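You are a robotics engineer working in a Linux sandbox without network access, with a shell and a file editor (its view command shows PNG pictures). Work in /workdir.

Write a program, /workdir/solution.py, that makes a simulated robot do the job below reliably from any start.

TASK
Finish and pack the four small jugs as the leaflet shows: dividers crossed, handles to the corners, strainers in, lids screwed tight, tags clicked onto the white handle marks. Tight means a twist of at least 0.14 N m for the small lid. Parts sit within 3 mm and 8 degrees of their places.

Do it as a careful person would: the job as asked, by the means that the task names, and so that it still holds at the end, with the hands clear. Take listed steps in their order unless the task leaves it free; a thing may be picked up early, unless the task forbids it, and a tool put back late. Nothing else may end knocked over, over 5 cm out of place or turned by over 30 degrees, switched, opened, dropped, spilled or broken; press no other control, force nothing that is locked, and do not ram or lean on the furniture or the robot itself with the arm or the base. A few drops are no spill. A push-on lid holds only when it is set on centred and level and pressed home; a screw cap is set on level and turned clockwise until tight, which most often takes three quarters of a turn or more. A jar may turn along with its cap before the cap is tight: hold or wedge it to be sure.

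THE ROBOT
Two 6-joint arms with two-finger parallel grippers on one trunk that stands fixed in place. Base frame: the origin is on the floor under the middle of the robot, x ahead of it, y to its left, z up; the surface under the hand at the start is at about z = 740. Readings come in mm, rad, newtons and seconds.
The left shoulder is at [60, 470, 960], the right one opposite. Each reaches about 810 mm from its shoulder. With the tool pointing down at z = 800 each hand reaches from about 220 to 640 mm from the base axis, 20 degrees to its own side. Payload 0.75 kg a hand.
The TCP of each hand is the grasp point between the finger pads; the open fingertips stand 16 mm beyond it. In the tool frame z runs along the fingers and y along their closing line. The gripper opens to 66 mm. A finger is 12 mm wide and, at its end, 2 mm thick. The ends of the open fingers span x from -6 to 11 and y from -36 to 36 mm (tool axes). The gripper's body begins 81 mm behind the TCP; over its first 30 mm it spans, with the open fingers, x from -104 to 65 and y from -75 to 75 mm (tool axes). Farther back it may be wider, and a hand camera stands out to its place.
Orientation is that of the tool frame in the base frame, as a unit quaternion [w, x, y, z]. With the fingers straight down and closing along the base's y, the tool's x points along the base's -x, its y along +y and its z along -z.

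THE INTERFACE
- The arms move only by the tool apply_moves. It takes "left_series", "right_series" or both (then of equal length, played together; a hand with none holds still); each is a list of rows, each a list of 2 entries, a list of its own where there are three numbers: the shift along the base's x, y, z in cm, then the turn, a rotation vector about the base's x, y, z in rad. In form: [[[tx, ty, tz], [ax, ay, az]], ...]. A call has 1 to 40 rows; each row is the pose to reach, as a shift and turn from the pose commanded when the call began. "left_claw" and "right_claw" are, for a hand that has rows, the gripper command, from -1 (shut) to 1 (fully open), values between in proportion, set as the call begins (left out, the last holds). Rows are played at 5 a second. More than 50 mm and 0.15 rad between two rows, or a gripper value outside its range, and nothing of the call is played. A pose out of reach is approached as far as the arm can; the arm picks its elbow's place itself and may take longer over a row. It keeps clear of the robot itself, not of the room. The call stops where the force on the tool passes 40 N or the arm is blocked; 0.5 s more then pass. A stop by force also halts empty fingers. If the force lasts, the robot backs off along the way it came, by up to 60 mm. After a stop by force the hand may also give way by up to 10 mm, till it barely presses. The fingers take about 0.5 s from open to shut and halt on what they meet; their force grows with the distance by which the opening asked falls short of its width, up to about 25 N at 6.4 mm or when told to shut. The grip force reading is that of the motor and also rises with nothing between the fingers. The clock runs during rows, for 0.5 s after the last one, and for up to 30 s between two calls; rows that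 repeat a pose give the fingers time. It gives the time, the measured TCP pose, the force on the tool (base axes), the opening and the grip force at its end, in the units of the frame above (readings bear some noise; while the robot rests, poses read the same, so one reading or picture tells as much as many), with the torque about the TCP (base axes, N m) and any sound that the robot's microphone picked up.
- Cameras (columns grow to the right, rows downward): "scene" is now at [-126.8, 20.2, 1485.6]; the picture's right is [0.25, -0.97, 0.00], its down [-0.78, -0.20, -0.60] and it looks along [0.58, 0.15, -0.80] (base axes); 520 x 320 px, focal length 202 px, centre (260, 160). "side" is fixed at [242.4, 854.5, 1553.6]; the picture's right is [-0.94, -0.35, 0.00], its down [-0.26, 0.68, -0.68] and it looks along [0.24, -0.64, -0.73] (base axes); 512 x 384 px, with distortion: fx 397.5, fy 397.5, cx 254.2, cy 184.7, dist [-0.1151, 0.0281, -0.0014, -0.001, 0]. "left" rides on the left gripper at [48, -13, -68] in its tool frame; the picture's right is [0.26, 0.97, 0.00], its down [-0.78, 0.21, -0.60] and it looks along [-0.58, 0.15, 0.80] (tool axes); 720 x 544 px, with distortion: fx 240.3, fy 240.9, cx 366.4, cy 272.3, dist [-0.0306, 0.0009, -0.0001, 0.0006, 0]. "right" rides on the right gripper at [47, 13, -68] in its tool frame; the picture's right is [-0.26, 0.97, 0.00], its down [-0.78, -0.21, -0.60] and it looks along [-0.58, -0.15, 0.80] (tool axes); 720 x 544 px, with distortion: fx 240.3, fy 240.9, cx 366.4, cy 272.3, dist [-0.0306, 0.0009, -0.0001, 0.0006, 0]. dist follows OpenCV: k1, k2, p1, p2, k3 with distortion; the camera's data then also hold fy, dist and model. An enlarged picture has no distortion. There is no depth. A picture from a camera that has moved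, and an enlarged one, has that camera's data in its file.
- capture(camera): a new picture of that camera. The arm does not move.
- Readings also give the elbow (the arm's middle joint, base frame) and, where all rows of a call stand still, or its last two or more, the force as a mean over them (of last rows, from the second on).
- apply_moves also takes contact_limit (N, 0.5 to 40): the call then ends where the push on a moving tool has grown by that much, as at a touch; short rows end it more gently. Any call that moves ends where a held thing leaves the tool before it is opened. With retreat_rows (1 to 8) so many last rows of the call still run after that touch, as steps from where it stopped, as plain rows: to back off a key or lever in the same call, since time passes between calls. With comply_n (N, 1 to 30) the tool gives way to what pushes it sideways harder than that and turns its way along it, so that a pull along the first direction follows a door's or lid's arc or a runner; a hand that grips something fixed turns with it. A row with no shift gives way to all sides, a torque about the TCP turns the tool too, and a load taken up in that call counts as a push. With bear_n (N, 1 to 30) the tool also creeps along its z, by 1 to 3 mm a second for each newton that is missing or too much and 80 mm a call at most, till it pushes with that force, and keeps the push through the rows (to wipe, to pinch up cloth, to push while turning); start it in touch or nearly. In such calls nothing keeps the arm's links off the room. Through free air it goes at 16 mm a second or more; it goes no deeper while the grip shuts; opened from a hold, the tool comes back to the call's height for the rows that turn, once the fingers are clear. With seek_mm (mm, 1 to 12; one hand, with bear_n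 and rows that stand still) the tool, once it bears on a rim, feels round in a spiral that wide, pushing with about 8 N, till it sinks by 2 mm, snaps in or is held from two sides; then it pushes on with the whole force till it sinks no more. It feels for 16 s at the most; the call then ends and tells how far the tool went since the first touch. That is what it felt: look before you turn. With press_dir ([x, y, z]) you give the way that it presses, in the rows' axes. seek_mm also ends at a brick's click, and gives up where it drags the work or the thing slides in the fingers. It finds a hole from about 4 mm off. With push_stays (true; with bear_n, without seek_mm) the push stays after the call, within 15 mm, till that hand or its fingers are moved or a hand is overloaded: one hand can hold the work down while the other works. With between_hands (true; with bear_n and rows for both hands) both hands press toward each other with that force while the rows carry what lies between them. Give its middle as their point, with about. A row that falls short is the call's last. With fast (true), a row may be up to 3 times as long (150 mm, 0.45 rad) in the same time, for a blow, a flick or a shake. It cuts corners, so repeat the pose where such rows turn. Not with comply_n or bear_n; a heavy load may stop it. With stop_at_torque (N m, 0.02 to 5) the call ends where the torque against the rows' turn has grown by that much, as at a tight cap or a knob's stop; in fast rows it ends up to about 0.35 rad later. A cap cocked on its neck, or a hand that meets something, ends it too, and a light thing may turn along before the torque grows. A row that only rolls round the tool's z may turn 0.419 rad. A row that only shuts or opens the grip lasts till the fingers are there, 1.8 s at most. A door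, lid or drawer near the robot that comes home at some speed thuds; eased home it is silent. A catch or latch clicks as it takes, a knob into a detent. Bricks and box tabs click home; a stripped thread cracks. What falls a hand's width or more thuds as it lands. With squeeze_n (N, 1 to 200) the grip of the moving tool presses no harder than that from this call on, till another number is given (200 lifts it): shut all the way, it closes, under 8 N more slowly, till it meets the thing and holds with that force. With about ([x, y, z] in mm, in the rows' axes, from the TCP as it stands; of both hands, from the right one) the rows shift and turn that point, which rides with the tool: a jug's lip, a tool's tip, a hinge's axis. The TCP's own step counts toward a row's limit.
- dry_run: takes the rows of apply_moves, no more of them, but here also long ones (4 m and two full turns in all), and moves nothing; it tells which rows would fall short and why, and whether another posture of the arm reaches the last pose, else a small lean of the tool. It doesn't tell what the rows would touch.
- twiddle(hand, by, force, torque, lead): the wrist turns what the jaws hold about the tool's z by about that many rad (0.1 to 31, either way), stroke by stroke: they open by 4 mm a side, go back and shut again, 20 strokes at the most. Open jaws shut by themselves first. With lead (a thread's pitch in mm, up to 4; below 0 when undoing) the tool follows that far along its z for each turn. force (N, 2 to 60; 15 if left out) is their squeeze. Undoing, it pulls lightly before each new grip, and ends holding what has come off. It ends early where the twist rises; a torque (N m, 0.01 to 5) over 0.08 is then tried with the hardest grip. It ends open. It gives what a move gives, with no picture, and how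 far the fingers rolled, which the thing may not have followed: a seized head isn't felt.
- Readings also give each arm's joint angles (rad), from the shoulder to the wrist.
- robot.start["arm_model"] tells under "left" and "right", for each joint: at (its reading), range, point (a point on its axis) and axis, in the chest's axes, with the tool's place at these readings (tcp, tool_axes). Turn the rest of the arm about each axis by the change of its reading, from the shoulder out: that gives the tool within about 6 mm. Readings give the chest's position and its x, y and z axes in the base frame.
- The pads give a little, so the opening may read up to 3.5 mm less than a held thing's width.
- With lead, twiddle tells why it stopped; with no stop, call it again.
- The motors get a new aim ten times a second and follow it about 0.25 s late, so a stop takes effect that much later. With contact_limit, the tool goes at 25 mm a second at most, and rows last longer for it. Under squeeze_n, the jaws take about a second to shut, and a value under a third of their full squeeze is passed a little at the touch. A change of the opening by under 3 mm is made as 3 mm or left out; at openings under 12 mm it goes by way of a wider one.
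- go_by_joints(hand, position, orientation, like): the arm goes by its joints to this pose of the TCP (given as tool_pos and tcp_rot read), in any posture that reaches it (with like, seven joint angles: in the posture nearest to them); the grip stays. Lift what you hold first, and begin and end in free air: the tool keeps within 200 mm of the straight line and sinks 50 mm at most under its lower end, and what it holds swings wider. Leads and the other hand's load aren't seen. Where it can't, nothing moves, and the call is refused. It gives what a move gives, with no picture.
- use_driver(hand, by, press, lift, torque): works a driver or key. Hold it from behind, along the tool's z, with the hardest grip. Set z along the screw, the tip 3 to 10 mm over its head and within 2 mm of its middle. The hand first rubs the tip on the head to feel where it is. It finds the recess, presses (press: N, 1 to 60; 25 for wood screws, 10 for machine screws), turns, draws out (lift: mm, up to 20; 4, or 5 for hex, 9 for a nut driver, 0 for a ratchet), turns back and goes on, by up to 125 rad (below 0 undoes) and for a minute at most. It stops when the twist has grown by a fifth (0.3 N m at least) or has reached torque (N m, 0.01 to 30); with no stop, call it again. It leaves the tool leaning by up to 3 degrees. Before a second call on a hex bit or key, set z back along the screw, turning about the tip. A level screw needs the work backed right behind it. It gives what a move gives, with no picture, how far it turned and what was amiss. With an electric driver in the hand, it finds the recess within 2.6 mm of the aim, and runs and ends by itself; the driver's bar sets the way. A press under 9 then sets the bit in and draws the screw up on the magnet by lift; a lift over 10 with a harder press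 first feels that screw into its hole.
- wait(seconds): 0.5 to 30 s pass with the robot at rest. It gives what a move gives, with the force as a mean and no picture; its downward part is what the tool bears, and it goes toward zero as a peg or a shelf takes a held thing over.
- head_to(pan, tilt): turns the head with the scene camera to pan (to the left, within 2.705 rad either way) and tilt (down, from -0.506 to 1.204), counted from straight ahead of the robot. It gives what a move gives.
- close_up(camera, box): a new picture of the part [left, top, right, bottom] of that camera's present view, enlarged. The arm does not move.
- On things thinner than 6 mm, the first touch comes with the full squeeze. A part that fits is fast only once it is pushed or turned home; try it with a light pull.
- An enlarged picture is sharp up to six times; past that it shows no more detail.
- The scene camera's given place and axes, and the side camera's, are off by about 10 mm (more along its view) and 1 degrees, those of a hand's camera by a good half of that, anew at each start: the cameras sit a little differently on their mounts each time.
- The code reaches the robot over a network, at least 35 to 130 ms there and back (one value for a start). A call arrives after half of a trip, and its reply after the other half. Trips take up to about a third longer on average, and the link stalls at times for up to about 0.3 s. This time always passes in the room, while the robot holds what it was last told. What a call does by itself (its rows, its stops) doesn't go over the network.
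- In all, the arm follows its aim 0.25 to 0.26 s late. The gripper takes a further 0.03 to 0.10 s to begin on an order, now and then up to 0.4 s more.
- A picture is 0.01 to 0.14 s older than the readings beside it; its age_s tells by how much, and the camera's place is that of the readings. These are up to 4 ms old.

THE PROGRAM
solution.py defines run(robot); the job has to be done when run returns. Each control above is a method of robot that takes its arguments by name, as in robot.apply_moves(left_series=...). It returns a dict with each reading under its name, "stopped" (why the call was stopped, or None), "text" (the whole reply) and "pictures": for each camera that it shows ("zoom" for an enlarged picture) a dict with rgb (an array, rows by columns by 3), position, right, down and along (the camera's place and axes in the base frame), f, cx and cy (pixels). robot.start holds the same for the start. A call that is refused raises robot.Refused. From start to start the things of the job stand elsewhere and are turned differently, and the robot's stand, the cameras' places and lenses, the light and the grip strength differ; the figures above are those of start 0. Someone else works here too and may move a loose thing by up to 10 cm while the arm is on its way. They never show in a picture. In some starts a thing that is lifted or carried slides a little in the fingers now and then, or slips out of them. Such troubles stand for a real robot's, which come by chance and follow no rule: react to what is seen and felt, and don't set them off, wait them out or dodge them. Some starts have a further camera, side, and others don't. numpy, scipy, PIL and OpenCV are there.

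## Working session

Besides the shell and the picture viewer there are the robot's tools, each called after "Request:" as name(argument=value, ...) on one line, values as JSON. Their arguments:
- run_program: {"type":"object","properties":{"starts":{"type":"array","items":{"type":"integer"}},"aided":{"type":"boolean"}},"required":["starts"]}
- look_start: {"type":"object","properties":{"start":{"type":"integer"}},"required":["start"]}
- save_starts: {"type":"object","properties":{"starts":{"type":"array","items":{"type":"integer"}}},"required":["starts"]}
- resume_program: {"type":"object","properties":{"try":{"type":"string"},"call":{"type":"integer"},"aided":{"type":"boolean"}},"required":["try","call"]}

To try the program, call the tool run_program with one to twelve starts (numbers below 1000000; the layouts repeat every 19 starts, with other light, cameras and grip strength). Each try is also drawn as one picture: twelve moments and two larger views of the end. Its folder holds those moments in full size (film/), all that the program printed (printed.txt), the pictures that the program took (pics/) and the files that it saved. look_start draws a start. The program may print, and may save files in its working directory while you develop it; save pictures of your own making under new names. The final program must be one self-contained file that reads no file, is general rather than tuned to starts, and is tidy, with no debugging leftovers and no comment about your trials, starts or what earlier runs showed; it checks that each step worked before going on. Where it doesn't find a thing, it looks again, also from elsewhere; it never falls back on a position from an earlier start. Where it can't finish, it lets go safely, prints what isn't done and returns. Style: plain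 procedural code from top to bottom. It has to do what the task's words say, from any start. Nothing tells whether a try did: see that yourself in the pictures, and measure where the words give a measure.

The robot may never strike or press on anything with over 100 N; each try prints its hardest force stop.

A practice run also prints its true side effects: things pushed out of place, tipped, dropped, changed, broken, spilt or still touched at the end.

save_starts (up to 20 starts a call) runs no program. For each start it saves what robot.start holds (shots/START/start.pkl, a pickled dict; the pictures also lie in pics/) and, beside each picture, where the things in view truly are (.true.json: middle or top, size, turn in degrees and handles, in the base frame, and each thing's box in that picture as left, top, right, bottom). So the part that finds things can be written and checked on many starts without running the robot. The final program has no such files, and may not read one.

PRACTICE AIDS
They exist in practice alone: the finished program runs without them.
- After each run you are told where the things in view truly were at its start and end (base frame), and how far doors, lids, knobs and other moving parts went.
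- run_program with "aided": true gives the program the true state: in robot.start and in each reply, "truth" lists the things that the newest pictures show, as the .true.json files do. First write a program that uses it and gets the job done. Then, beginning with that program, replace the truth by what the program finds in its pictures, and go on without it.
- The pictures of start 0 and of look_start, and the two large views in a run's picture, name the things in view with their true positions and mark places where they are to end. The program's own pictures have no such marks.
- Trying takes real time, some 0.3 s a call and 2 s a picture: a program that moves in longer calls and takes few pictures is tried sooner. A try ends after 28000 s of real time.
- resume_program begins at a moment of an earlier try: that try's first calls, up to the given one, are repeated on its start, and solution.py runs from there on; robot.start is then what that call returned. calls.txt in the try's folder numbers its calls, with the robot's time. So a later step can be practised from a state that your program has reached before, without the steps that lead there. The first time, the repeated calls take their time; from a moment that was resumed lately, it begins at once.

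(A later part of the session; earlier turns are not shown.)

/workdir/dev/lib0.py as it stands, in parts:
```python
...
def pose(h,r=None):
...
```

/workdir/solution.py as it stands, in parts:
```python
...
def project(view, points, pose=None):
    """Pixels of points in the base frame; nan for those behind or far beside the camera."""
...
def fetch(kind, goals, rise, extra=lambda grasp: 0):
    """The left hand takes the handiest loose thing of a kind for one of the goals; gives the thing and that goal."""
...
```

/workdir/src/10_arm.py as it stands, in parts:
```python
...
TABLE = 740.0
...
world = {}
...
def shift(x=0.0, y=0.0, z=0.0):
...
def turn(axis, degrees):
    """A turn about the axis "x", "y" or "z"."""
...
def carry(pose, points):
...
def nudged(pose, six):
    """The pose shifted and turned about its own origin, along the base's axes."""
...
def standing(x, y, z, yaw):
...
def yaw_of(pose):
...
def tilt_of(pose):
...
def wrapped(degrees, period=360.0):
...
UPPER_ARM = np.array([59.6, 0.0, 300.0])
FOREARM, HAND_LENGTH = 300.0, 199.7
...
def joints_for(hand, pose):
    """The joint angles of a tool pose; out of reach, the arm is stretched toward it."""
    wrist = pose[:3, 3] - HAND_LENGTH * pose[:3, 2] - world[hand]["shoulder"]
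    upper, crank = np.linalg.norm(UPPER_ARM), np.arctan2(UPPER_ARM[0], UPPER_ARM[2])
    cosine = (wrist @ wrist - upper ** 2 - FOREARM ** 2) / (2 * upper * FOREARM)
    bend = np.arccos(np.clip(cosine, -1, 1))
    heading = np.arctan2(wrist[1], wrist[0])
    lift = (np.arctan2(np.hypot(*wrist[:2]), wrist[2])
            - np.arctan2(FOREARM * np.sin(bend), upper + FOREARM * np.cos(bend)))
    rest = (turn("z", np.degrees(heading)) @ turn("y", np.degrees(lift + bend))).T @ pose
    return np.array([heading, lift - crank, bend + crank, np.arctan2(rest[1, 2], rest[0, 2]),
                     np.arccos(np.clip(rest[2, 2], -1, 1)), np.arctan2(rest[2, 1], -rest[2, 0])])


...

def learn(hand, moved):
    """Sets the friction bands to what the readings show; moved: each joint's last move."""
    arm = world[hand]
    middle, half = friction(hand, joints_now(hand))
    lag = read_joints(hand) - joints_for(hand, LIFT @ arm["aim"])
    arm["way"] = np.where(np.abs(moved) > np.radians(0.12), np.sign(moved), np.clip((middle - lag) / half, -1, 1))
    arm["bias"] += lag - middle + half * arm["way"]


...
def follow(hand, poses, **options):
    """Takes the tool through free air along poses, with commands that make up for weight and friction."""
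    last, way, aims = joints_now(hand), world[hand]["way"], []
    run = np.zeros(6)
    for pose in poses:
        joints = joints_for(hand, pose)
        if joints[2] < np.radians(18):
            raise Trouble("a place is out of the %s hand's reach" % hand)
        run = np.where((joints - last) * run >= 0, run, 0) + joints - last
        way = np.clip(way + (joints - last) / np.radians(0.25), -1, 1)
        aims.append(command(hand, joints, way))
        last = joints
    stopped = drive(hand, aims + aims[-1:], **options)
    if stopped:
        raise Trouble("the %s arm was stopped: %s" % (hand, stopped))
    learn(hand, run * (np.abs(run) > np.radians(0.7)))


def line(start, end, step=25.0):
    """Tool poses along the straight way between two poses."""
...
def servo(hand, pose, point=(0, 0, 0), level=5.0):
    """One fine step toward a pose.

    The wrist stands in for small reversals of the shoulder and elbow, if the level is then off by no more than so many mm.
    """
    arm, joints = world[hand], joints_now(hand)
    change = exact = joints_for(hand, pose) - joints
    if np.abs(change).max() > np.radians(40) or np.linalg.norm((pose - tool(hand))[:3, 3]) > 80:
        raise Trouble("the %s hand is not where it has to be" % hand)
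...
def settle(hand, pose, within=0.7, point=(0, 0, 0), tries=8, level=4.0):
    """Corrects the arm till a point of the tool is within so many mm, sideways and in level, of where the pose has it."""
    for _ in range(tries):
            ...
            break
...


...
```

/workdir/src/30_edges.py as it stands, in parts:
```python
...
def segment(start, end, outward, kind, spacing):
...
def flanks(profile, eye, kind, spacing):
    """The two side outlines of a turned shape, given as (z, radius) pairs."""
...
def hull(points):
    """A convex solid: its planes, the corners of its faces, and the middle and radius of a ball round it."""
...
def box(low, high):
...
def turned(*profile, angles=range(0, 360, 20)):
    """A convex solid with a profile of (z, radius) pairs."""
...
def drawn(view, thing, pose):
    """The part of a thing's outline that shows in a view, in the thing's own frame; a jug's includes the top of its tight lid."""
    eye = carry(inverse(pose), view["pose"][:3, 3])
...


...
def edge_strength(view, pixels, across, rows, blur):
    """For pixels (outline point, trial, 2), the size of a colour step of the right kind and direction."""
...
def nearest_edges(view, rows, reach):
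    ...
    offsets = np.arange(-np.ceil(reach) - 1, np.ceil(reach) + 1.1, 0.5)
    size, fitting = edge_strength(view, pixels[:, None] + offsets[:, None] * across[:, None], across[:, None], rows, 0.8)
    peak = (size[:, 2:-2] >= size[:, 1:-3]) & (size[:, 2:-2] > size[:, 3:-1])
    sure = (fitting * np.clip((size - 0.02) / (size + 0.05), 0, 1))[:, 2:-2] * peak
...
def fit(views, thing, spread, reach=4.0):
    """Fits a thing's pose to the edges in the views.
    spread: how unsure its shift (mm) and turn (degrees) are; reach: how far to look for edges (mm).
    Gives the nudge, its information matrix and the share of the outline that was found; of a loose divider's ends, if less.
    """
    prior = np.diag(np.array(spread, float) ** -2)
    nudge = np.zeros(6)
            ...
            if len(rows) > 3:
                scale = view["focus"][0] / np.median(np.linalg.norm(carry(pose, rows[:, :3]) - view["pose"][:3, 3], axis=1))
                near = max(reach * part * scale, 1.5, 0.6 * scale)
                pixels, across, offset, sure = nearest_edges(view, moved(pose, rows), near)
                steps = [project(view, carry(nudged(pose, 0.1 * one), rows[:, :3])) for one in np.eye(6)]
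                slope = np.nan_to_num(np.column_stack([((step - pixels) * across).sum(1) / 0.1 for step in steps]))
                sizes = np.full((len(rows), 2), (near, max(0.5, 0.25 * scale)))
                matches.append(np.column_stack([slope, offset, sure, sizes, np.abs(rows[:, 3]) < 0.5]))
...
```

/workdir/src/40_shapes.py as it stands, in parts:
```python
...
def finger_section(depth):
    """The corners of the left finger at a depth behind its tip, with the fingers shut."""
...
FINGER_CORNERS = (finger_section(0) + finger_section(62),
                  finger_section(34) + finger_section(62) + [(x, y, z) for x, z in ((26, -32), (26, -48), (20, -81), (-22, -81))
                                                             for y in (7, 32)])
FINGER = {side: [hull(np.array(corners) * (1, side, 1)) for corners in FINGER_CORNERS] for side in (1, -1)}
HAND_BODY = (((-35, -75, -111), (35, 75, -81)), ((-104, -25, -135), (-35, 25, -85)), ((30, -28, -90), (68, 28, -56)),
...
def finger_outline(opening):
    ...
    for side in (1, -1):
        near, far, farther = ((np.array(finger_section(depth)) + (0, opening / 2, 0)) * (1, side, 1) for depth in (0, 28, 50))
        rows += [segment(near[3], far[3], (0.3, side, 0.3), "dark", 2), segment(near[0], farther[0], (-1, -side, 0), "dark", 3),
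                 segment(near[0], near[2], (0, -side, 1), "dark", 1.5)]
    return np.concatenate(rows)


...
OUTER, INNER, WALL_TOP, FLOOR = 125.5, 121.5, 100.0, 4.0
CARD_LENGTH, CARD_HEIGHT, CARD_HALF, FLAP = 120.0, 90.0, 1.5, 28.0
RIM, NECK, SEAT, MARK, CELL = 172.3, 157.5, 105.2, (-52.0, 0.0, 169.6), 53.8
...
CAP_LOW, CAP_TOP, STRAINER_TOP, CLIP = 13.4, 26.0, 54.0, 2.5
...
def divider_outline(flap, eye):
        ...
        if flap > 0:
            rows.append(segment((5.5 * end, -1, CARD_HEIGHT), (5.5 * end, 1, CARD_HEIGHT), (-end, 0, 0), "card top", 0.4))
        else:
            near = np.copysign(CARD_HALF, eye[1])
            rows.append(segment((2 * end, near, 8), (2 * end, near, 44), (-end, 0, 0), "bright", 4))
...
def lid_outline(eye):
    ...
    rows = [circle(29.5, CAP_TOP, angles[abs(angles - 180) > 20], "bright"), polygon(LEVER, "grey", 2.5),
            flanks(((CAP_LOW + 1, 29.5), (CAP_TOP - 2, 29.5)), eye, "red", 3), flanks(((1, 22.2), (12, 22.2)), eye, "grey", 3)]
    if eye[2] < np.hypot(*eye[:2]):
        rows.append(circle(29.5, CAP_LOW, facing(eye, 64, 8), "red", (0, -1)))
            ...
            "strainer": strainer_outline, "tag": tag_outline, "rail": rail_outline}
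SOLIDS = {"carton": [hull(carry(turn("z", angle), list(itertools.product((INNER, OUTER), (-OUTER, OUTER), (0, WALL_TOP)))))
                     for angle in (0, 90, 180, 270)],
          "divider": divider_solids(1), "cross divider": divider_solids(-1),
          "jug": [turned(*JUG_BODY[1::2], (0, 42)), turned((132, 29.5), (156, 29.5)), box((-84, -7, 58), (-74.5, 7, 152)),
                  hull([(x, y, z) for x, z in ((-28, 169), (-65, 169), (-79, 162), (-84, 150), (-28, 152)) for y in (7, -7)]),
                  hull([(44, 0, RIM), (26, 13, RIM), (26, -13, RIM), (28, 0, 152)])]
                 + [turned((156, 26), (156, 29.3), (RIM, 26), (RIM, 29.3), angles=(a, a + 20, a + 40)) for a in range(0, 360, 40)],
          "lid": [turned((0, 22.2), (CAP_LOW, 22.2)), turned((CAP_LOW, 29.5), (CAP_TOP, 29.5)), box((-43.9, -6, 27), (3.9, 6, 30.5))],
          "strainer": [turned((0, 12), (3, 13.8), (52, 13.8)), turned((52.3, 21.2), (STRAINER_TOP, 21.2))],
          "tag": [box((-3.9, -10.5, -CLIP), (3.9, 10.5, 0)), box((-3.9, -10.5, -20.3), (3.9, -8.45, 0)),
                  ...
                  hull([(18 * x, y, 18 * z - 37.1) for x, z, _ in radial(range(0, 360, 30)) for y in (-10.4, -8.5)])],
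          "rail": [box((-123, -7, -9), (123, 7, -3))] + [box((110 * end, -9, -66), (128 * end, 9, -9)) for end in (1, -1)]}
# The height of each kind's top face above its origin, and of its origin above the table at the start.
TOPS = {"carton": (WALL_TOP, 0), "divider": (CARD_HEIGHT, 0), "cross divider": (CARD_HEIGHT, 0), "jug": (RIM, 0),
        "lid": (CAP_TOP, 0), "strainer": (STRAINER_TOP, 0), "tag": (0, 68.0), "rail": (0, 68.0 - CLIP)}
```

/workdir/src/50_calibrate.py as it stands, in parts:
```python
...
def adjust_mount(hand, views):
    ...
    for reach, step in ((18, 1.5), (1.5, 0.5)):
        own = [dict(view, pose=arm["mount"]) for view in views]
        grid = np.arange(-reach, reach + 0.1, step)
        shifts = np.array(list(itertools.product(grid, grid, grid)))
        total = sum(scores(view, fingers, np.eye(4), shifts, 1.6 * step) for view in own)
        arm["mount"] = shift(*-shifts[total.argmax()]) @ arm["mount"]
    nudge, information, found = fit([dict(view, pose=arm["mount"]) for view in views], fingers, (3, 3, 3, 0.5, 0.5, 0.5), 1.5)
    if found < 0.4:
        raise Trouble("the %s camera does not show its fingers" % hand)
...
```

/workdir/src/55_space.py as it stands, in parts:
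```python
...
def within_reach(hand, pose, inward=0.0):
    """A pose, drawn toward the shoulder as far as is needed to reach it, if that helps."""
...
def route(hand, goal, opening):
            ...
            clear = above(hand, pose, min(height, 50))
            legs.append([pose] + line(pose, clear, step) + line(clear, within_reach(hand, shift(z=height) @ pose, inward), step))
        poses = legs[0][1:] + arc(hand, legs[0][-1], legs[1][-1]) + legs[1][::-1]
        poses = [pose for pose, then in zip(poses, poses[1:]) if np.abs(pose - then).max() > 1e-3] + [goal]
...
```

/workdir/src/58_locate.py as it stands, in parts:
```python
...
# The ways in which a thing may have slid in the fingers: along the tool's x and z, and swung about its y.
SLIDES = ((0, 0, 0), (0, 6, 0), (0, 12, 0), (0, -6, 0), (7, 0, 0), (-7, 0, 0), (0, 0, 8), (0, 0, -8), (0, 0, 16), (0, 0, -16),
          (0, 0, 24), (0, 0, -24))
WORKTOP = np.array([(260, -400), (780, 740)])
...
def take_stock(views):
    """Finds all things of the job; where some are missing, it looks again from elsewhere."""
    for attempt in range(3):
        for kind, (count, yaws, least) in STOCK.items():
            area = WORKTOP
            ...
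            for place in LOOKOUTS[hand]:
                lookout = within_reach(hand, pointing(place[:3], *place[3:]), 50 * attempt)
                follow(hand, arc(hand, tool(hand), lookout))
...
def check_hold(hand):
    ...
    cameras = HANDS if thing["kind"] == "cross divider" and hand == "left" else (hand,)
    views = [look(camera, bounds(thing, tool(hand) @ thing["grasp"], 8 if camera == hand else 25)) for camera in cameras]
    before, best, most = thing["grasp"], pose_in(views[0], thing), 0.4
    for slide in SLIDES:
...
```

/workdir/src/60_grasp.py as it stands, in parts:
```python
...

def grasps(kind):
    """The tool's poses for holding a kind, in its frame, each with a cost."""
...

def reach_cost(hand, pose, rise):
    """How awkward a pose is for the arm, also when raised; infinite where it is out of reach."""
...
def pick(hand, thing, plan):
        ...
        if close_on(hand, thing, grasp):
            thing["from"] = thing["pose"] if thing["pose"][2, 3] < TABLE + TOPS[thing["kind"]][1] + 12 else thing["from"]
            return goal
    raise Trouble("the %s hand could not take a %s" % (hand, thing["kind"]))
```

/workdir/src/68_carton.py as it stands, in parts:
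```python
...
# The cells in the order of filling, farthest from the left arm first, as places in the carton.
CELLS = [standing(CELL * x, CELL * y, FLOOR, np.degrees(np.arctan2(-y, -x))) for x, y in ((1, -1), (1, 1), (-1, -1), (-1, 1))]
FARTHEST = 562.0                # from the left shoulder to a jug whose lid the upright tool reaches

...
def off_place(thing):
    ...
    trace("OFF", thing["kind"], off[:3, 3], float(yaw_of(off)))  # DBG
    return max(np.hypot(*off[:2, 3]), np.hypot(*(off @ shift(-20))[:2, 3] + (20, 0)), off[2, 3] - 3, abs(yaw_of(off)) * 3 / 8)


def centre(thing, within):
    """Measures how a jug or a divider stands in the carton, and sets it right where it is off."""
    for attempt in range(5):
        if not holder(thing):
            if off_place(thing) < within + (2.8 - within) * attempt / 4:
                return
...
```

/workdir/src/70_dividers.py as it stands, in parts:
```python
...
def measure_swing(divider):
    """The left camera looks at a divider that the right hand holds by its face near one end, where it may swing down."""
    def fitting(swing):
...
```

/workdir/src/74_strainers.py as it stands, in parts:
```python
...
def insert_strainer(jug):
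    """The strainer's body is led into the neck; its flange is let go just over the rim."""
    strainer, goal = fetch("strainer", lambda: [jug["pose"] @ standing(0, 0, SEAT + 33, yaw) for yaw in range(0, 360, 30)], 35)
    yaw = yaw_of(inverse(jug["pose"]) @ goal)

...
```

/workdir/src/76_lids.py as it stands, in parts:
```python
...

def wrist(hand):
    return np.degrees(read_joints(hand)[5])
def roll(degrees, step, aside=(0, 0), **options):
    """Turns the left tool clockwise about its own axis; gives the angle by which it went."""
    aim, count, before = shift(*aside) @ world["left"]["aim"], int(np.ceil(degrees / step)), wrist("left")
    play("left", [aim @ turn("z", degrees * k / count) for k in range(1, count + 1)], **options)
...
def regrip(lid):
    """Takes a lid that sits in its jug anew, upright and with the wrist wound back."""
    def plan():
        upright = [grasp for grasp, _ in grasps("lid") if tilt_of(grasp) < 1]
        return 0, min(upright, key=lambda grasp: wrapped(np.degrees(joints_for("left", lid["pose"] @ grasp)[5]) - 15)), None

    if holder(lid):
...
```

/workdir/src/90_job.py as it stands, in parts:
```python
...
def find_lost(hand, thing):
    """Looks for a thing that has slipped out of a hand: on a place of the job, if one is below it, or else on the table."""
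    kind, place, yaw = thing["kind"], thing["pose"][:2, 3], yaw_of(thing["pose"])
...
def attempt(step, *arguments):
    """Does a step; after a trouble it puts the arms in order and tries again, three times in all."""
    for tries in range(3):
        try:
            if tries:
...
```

```bash
cd /workdir; cp solution.py /tmp/final_a.py; python - <<'E'
def sub(f,a,b,n=1):
    f='src/'+f; s=open(f).read(); assert s.count(a)==n,(f,a,s.count(a)); open(f,'w').write(s.replace(a,b))
sub('10_arm.py','''    The wrist stands in for small reversals of the shoulder and elbow, if the level is then off by no more than so many mm.
''','''    The wrist stands in for small reversals of the shoulder and elbow,
    if the height is then off by no more than level (mm).
''')
sub('10_arm.py','''"""Corrects the arm till a point of the tool is within so many mm, sideways and in level, of where the pose has it."""''',
'''"""Corrects the arm till a point of the tool is within so many mm, sideways and in level, of its aim."""''')
sub('10_arm.py','''    wrist = pose[:3, 3] - HAND_LENGTH * pose[:3, 2] - world[hand]["shoulder"]
    upper, crank = np.linalg.norm(UPPER_ARM), np.arctan2(UPPER_ARM[0], UPPER_ARM[2])
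    cosine = (wrist @ wrist - upper ** 2 - FOREARM ** 2) / (2 * upper * FOREARM)
    bend = np.arccos(np.clip(cosine, -1, 1))
    heading = np.arctan2(wrist[1], wrist[0])
    lift = (np.arctan2(np.hypot(*wrist[:2]), wrist[2])
            - np.arctan2(FOREARM * np.sin(bend), upper + FOREARM * np.cos(bend)))
    rest = (turn("z", np.degrees(heading)) @ turn("y", np.degrees(lift + bend))).T @ pose
    return np.array([heading, lift - crank, bend + crank, np.arctan2(rest[1, 2], rest[0, 2]),
                     np.arccos(np.clip(rest[2, 2], -1, 1)), np.arctan2(rest[2, 1], -rest[2, 0])])
''','''    wrist = pose[:3, 3] - HAND_LENGTH * pose[:3, 2] - world[hand]["shoulder"]
    upper, crank = np.linalg.norm(UPPER_ARM), np.arctan2(UPPER_ARM[0], UPPER_ARM[2])
    cosine = (wrist @ wrist - upper ** 2 - FOREARM ** 2) / (2 * upper * FOREARM)
    bend = np.arccos(np.clip(cosine, -1, 1))
    heading = np.arctan2(wrist[1], wrist[0])
    pitch = (np.arctan2(np.hypot(*wrist[:2]), wrist[2])
             - np.arctan2(FOREARM * np.sin(bend), upper + FOREARM * np.cos(bend)))
    local = (turn("z", np.degrees(heading)) @ turn("y", np.degrees(pitch + bend))).T @ pose
    return np.array([heading, pitch - crank, bend + crank, np.arctan2(local[1, 2], local[0, 2]),
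                     np.arccos(np.clip(local[2, 2], -1, 1)), np.arctan2(local[2, 1], -local[2, 0])])
''')
sub('10_arm.py','''def learn(hand, moved):
    """Sets the friction bands to what the readings show; moved: each joint's last move."""''','''def learn(hand, went):
    """Sets the friction bands to what the readings show; went: each joint's last move."""''')
sub('10_arm.py','''np.where(np.abs(moved) > np.radians(0.12), np.sign(moved), np.clip''','''np.where(np.abs(went) > np.radians(0.12), np.sign(went), np.clip''')
sub('10_arm.py','''    run = np.zeros(6)
''','''    stretch = np.zeros(6)
''')
sub('10_arm.py','''run = np.where((joints - last) * run >= 0, run, 0) + joints - last''','''stretch = np.where((joints - last) * stretch >= 0, stretch, 0) + joints - last''')
sub('10_arm.py','''learn(hand, run * (np.abs(run) > np.radians(0.7)))''','''learn(hand, stretch * (np.abs(stretch) > np.radians(0.7)))''')
sub('30_edges.py','''    """The part of a thing's outline that shows in a view, in the thing's own frame; a jug's includes the top of its tight lid."""''',
'''    """The part of a thing's outline that shows in a view, in its own frame; a jug's includes its tight lid."""''')
sub('30_edges.py','''    size, fitting = edge_strength(view, pixels[:, None] + offsets[:, None] * across[:, None], across[:, None], rows, 0.8)
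''','''    trials = pixels[:, None] + offsets[:, None] * across[:, None]
    size, fitting = edge_strength(view, trials, across[:, None], rows, 0.8)
''')
sub('30_edges.py','''    Gives the nudge, its information matrix and the share of the outline that was found; of a loose divider's ends, if less.
''','''    Gives the nudge, its information matrix and the share of the outline that was found
    (for a loose divider, that of its ends if it is less).
''')
sub('30_edges.py','''                scale = view["focus"][0] / np.median(np.linalg.norm(carry(pose, rows[:, :3]) - view["pose"][:3, 3], axis=1))
''','''                away = np.linalg.norm(carry(pose, rows[:, :3]) - view["pose"][:3, 3], axis=1)
                scale = view["focus"][0] / np.median(away)
''')
sub('30_edges.py','''                steps = [project(view, carry(nudged(pose, 0.1 * one), rows[:, :3])) for one in np.eye(6)]
                slope = np.nan_to_num(np.column_stack([((step - pixels) * across).sum(1) / 0.1 for step in steps]))
''','''                trials = [project(view, carry(nudged(pose, 0.1 * one), rows[:, :3])) for one in np.eye(6)]
                slope = np.nan_to_num(np.column_stack([((trial - pixels) * across).sum(1) / 0.1 for trial in trials]))
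''')
sub('40_shapes.py','''                  finger_section(34) + finger_section(62) + [(x, y, z) for x, z in ((26, -32), (26, -48), (20, -81), (-22, -81))
                                                             for y in (7, 32)])
''','''                  finger_section(34) + finger_section(62)
                  + [(x, y, z) for x, z in ((26, -32), (26, -48), (20, -81), (-22, -81)) for y in (7, 32)])
''')
sub('40_shapes.py','''        near, far, farther = ((np.array(finger_section(depth)) + (0, opening / 2, 0)) * (1, side, 1) for depth in (0, 28, 50))
        rows += [segment(near[3], far[3], (0.3, side, 0.3), "dark", 2), segment(near[0], farther[0], (-1, -side, 0), "dark", 3),
''','''        near, far, farther = ((np.array(finger_section(depth)) + (0, opening / 2, 0)) * (1, side, 1)
                              for depth in (0, 28, 50))
        rows += [segment(near[3], far[3], (0.3, side, 0.3), "dark", 2),
                 segment(near[0], farther[0], (-1, -side, 0), "dark", 3),
''')
sub('40_shapes.py','''            rows.append(segment((5.5 * end, -1, CARD_HEIGHT), (5.5 * end, 1, CARD_HEIGHT), (-end, 0, 0), "card top", 0.4))
''','''            rows.append(segment((5.5 * end, -1, CARD_HEIGHT), (5.5 * end, 1, CARD_HEIGHT),
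                                (-end, 0, 0), "card top", 0.4))
''')
sub('40_shapes.py','''eye, "red", 3), flanks(((1, 22.2), (12, 22.2)), eye, "grey", 3)]''','''eye, "red", 3),
            flanks(((1, 22.2), (12, 22.2)), eye, "grey", 3)]''')
sub('40_shapes.py','''SOLIDS = {"carton": [hull(carry(turn("z", angle), list(itertools.product((INNER, OUTER), (-OUTER, OUTER), (0, WALL_TOP)))))
                     for angle in (0, 90, 180, 270)],
''','''WALL = list(itertools.product((INNER, OUTER), (-OUTER, OUTER), (0, WALL_TOP)))
SOLIDS = {"carton": [hull(carry(turn("z", angle), WALL)) for angle in (0, 90, 180, 270)],
''')
sub('40_shapes.py','''turned((132, 29.5), (156, 29.5)), box((-84, -7, 58), (-74.5, 7, 152)),
                  hull([(x, y, z) for x, z in ((-28, 169), (-65, 169), (-79, 162), (-84, 150), (-28, 152)) for y in (7, -7)]),
''','''turned((132, 29.5), (156, 29.5)),
                  box((-84, -7, 58), (-74.5, 7, 152)),
                  hull([(x, y, z) for x, z in ((-28, 169), (-65, 169), (-79, 162), (-84, 150), (-28, 152))
                        for y in (7, -7)]),
''')
sub('40_shapes.py','''angles=(a, a + 20, a + 40)) for a in range(0, 360, 40)],
''','''angles=(a, a + 20, a + 40))
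                    for a in range(0, 360, 40)],
''')
sub('40_shapes.py','''(CAP_TOP, 29.5)), box((-43.9, -6, 27), (3.9, 6, 30.5))],''','''(CAP_TOP, 29.5)),
                  box((-43.9, -6, 27), (3.9, 6, 30.5))],''')
sub('40_shapes.py','''(123, 7, -3))] + [box((110''','''(123, 7, -3))]
                  + [box((110''')
sub('50_calibrate.py','''    nudge, information, found = fit([dict(view, pose=arm["mount"]) for view in views], fingers, (3, 3, 3, 0.5, 0.5, 0.5), 1.5)
''','''    own = [dict(view, pose=arm["mount"]) for view in views]
    nudge, information, found = fit(own, fingers, (3, 3, 3, 0.5, 0.5, 0.5), 1.5)
''')
sub('55_space.py','''            legs.append([pose] + line(pose, clear, step) + line(clear, within_reach(hand, shift(z=height) @ pose, inward), step))
''','''            high = within_reach(hand, shift(z=height) @ pose, inward)
            legs.append([pose] + line(pose, clear, step) + line(clear, high, step))
''')
sub('58_locate.py','''(-7, 0, 0), (0, 0, 8), (0, 0, -8), (0, 0, 16), (0, 0, -16),
          (0, 0, 24), (0, 0, -24))''','''(-7, 0, 0),
          (0, 0, 8), (0, 0, -8), (0, 0, 16), (0, 0, -16), (0, 0, 24), (0, 0, -24))''')
sub('58_locate.py','''8 if camera == hand else 25)) for camera in cameras]''','''8 if camera == hand else 25))
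             for camera in cameras]''')
sub('58_locate.py','''    for attempt in range(3):
        for kind''','''    for tries in range(3):
        for kind''')
sub('58_locate.py','''50 * attempt)''','''50 * tries)''')
sub('60_grasp.py','''            thing["from"] = thing["pose"] if thing["pose"][2, 3] < TABLE + TOPS[thing["kind"]][1] + 12 else thing["from"]
''','''            if thing["pose"][2, 3] < TABLE + TOPS[thing["kind"]][1] + 12:
                thing["from"] = thing["pose"]
''')
s=open('src/60_grasp.py').read()
import re
a=s.index('def grasps('); b=s.index('def reach_cost')
s=s[:a]+re.sub(r'\bspots\b','holds',s[a:b])+s[b:]; open('src/60_grasp.py','w').write(s)
sub('68_carton.py','''np.arctan2(-y, -x))) for x, y in ((1, -1)''','''np.arctan2(-y, -x)))
         for x, y in ((1, -1)''')
sub('68_carton.py','''    return max(np.hypot(*off[:2, 3]), np.hypot(*(off @ shift(-20))[:2, 3] + (20, 0)), off[2, 3] - 3, abs(yaw_of(off)) * 3 / 8)
''','''    toward_handle = (shift(20) @ off @ shift(-20))[:2, 3]
    return max(np.hypot(*off[:2, 3]), np.hypot(*toward_handle), off[2, 3] - 3, abs(yaw_of(off)) * 3 / 8)
''')
sub('68_carton.py','''    for attempt in range(5):''','''    for tries in range(5):''')
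sub('68_carton.py','''* attempt / 4''','''* tries / 4''')
sub('70_dividers.py','''"""The left camera looks at a divider that the right hand holds by its face near one end, where it may swing down."""''','''"""The left camera looks how far a divider has swung down that the right hand holds by its face near one end."""''')
sub('74_strainers.py','''    strainer, goal = fetch("strainer", lambda: [jug["pose"] @ standing(0, 0, SEAT + 33, yaw) for yaw in range(0, 360, 30)], 35)
''','''    in_neck = [standing(0, 0, SEAT + 33, yaw) for yaw in range(0, 360, 30)]
    strainer, goal = fetch("strainer", lambda: [jug["pose"] @ pose for pose in in_neck], 35)
''')
sub('76_lids.py','''    def plan():
        upright = [grasp for grasp, _ in grasps("lid") if tilt_of(grasp) < 1]
        return 0, min(upright, key=lambda grasp: wrapped(np.degrees(joints_for("left", lid["pose"] @ grasp)[5]) - 15)), None
''','''    def winding(grasp):
        return wrapped(np.degrees(joints_for("left", lid["pose"] @ grasp)[5]) - 15)

    def plan():
        return 0, min((grasp for grasp, _ in grasps("lid") if tilt_of(grasp) < 1), key=winding), None
''')
s=open('src/76_lids.py').read(); s=s.replace('def wrist(hand)','def wrist_angle(hand)').replace('wrist("left")','wrist_angle("left")'); open('src/76_lids.py','w').write(s)
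sub('90_job.py','''"""Looks for a thing that has slipped out of a hand: on a place of the job, if one is below it, or else on the table."""''','''"""Looks for a thing that has slipped out of a hand: on its place, if that is below it, or else on the table."""''')
E
python mk.py final; awk 'length>120 {print FNR": "$0}' solution.py; grep -n "wrist(" dev/*.py | head -3; diff <(python -c "
import ast;print(ast.unparse(ast.parse(open('/tmp/final_a.py').read())))") <(python -c "
import ast;print(ast.unparse(ast.parse(open('solution.py').read())))") | grep '^>' | cut -c1-170
```

```text
2272 lines
dev/e14.py:5:        out='%.1f w %.0f Mz %.2f F'%(t,wrist(h),twist_felt()),force(h),(lid['pose']-jug['pose'])[:3,3].round(1),said()
dev/e14.py:13:        b=wrist(h); roll(min(60,168-b),8); t+=wrist(h)-b; show(t)
dev/e14.py:17:        b=wrist(h); roll((325-t)/(3-k),8); t+=wrist(h)-b; show(t)
>     pitch = np.arctan2(np.hypot(*wrist[:2]), wrist[2]) - np.arctan2(FOREARM * np.sin(bend), upper + FOREARM * np.cos(bend))
>     local = (turn('z', np.degrees(heading)) @ turn('y', np.degrees(pitch + bend))).T @ pose
>     return np.array([heading, pitch - crank, bend + crank, np.arctan2(local[1, 2], local[0, 2]), np.arccos(np.clip(local[2, 2], -1, 1)), np.arctan2(local[2, 1], -local[
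> def learn(hand, went):
>     """Sets the friction bands to what the readings show; went: each joint's last move."""
>     arm['way'] = np.where(np.abs(went) > np.radians(0.12), np.sign(went), np.clip((middle - lag) / half, -1, 1))
>     stretch = np.zeros(6)
>         stretch = np.where((joints - last) * stretch >= 0, stretch, 0) + joints - last
>     learn(hand, stretch * (np.abs(stretch) > np.radians(0.7)))
>     The wrist stands in for small reversals of the shoulder and elbow,
>     if the height is then off by no more than level (mm).
>     """Corrects the arm till a point of the tool is within so many mm, sideways and in level, of its aim."""
>     """The part of a thing's outline that shows in a view, in its own frame; a jug's includes its tight lid."""
>     trials = pixels[:, None] + offsets[:, None] * across[:, None]
>     size, fitting = edge_strength(view, trials, across[:, None], rows, 0.8)
>     Gives the nudge, its information matrix and the share of the outline that was found
>     (for a loose divider, that of its ends if it is less).
>                 away = np.linalg.norm(carry(pose, rows[:, :3]) - view['pose'][:3, 3], axis=1)
>                 scale = view['focus'][0] / np.median(away)
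>                 trials = [project(view, carry(nudged(pose, 0.1 * one), rows[:, :3])) for one in np.eye(6)]
>                 slope = np.nan_to_num(np.column_stack([((trial - pixels) * across).sum(1) / 0.1 for trial in trials]))
> WALL = list(itertools.product((INNER, OUTER), (-OUTER, OUTER), (0, WALL_TOP)))
> SOLIDS = {'carton': [hull(carry(turn('z', angle), WALL)) for angle in (0, 90, 180, 270)], 'divider': divider_solids(1), 'cross divider': divider_solids(-1), 'jug': [tur
>     own = [dict(view, pose=arm['mount']) for view in views]
>     nudge, information, found = fit(own, fingers, (3, 3, 3, 0.5, 0.5, 0.5), 1.5)
>             high = within_reach(hand, shift(z=height) @ pose, inward)
>             legs.append([pose] + line(pose, clear, step) + line(clear, high, step))
>     for tries in range(3):
>                 lookout = within_reach(hand, pointing(place[:3], *place[3:]), 50 * tries)
>         holds = [((x * end, 0, CARD_HEIGHT - 8), 0, x / 30) for x in (28, 50, 75, 98) for end in (1, -1)]
>         holds += [((end * (CARD_LENGTH - CARD_HALF), end * flap * 17, CARD_HEIGHT - 8), 90, 4) for end in (1, -1)]
>         holds = [((-middle, y, WALL_TOP - 8), 90, 0) for y in range(-90, 91, 30)]
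>         holds += [((x, middle, WALL_TOP - 8), 0, 0) for x in range(-90, 91, 30)]
>         holds, depth = ([((0, 0, RIM - 18), yaw, abs(yaw) / 20) for yaw in (0, 15, -15, 30, -30)], 12)
>         holds, depth = ([((0, 0, CAP_LOW + 7.5), yaw, abs(yaw) / 40) for yaw in (0, 25, -25, 50, -50)], 3.5)
>         holds, depth = ([((0, 0, STRAINER_TOP - 1), yaw, 0) for yaw in range(0, 180, 30)], 5)
>         holds, depth = ([((0, 0, -6), 0, 0)], 4)
>     return [(pinch(point, yaw + flip, lean, depth, 0 if kind == 'lid' and (not lean) else PAD), cost + abs(lean) / 10) for point, yaw, cost in holds for flip in (0, 180
>             if thing['pose'][2, 3] < TABLE + TOPS[thing['kind']][1] + 12:
>                 thing['from'] = thing['pose']
>     toward_handle = (shift(20) @ off @ shift(-20))[:2, 3]
>     return max(np.hypot(*off[:2, 3]), np.hypot(*toward_handle), off[2, 3] - 3, abs(yaw_of(off)) * 3 / 8)
>     for tries in range(5):
>             if off_place(thing) < within + (2.8 - within) * tries / 4:
>     """The left camera looks how far a divider has swung down that the right hand holds by its face near one end."""
>     in_neck = [standing(0, 0, SEAT + 33, yaw) for yaw in range(0, 360, 30)]
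>     strainer, goal = fetch('strainer', lambda: [jug['pose'] @ pose for pose in in_neck], 35)
> def wrist_angle(hand):
>     aim, count, before = (shift(*aside) @ world['left']['aim'], int(np.ceil(degrees / step)), wrist_angle('left'))
>     return wrist_angle('left') - before
>     def winding(grasp):
>         return wrapped(np.degrees(joints_for('left', lid['pose'] @ grasp)[5]) - 15)
> 
>         return (0, min((grasp for grasp, _ in grasps('lid') if tilt_of(grasp) < 1), key=winding), None)
>         if not fresh or wrist_angle('left') > 160 or (ahead < 200 and wrist_angle('left') + ahead > 140 and (not firm)):
>             lid['turned'] += roll(min(60, ahead - 25, 166 - wrist_angle('left')), 8, stop_at_torque=0.2)
>     """Looks for a thing that has slipped out of a hand: on its place, if that is below it, or else on the table."""
```

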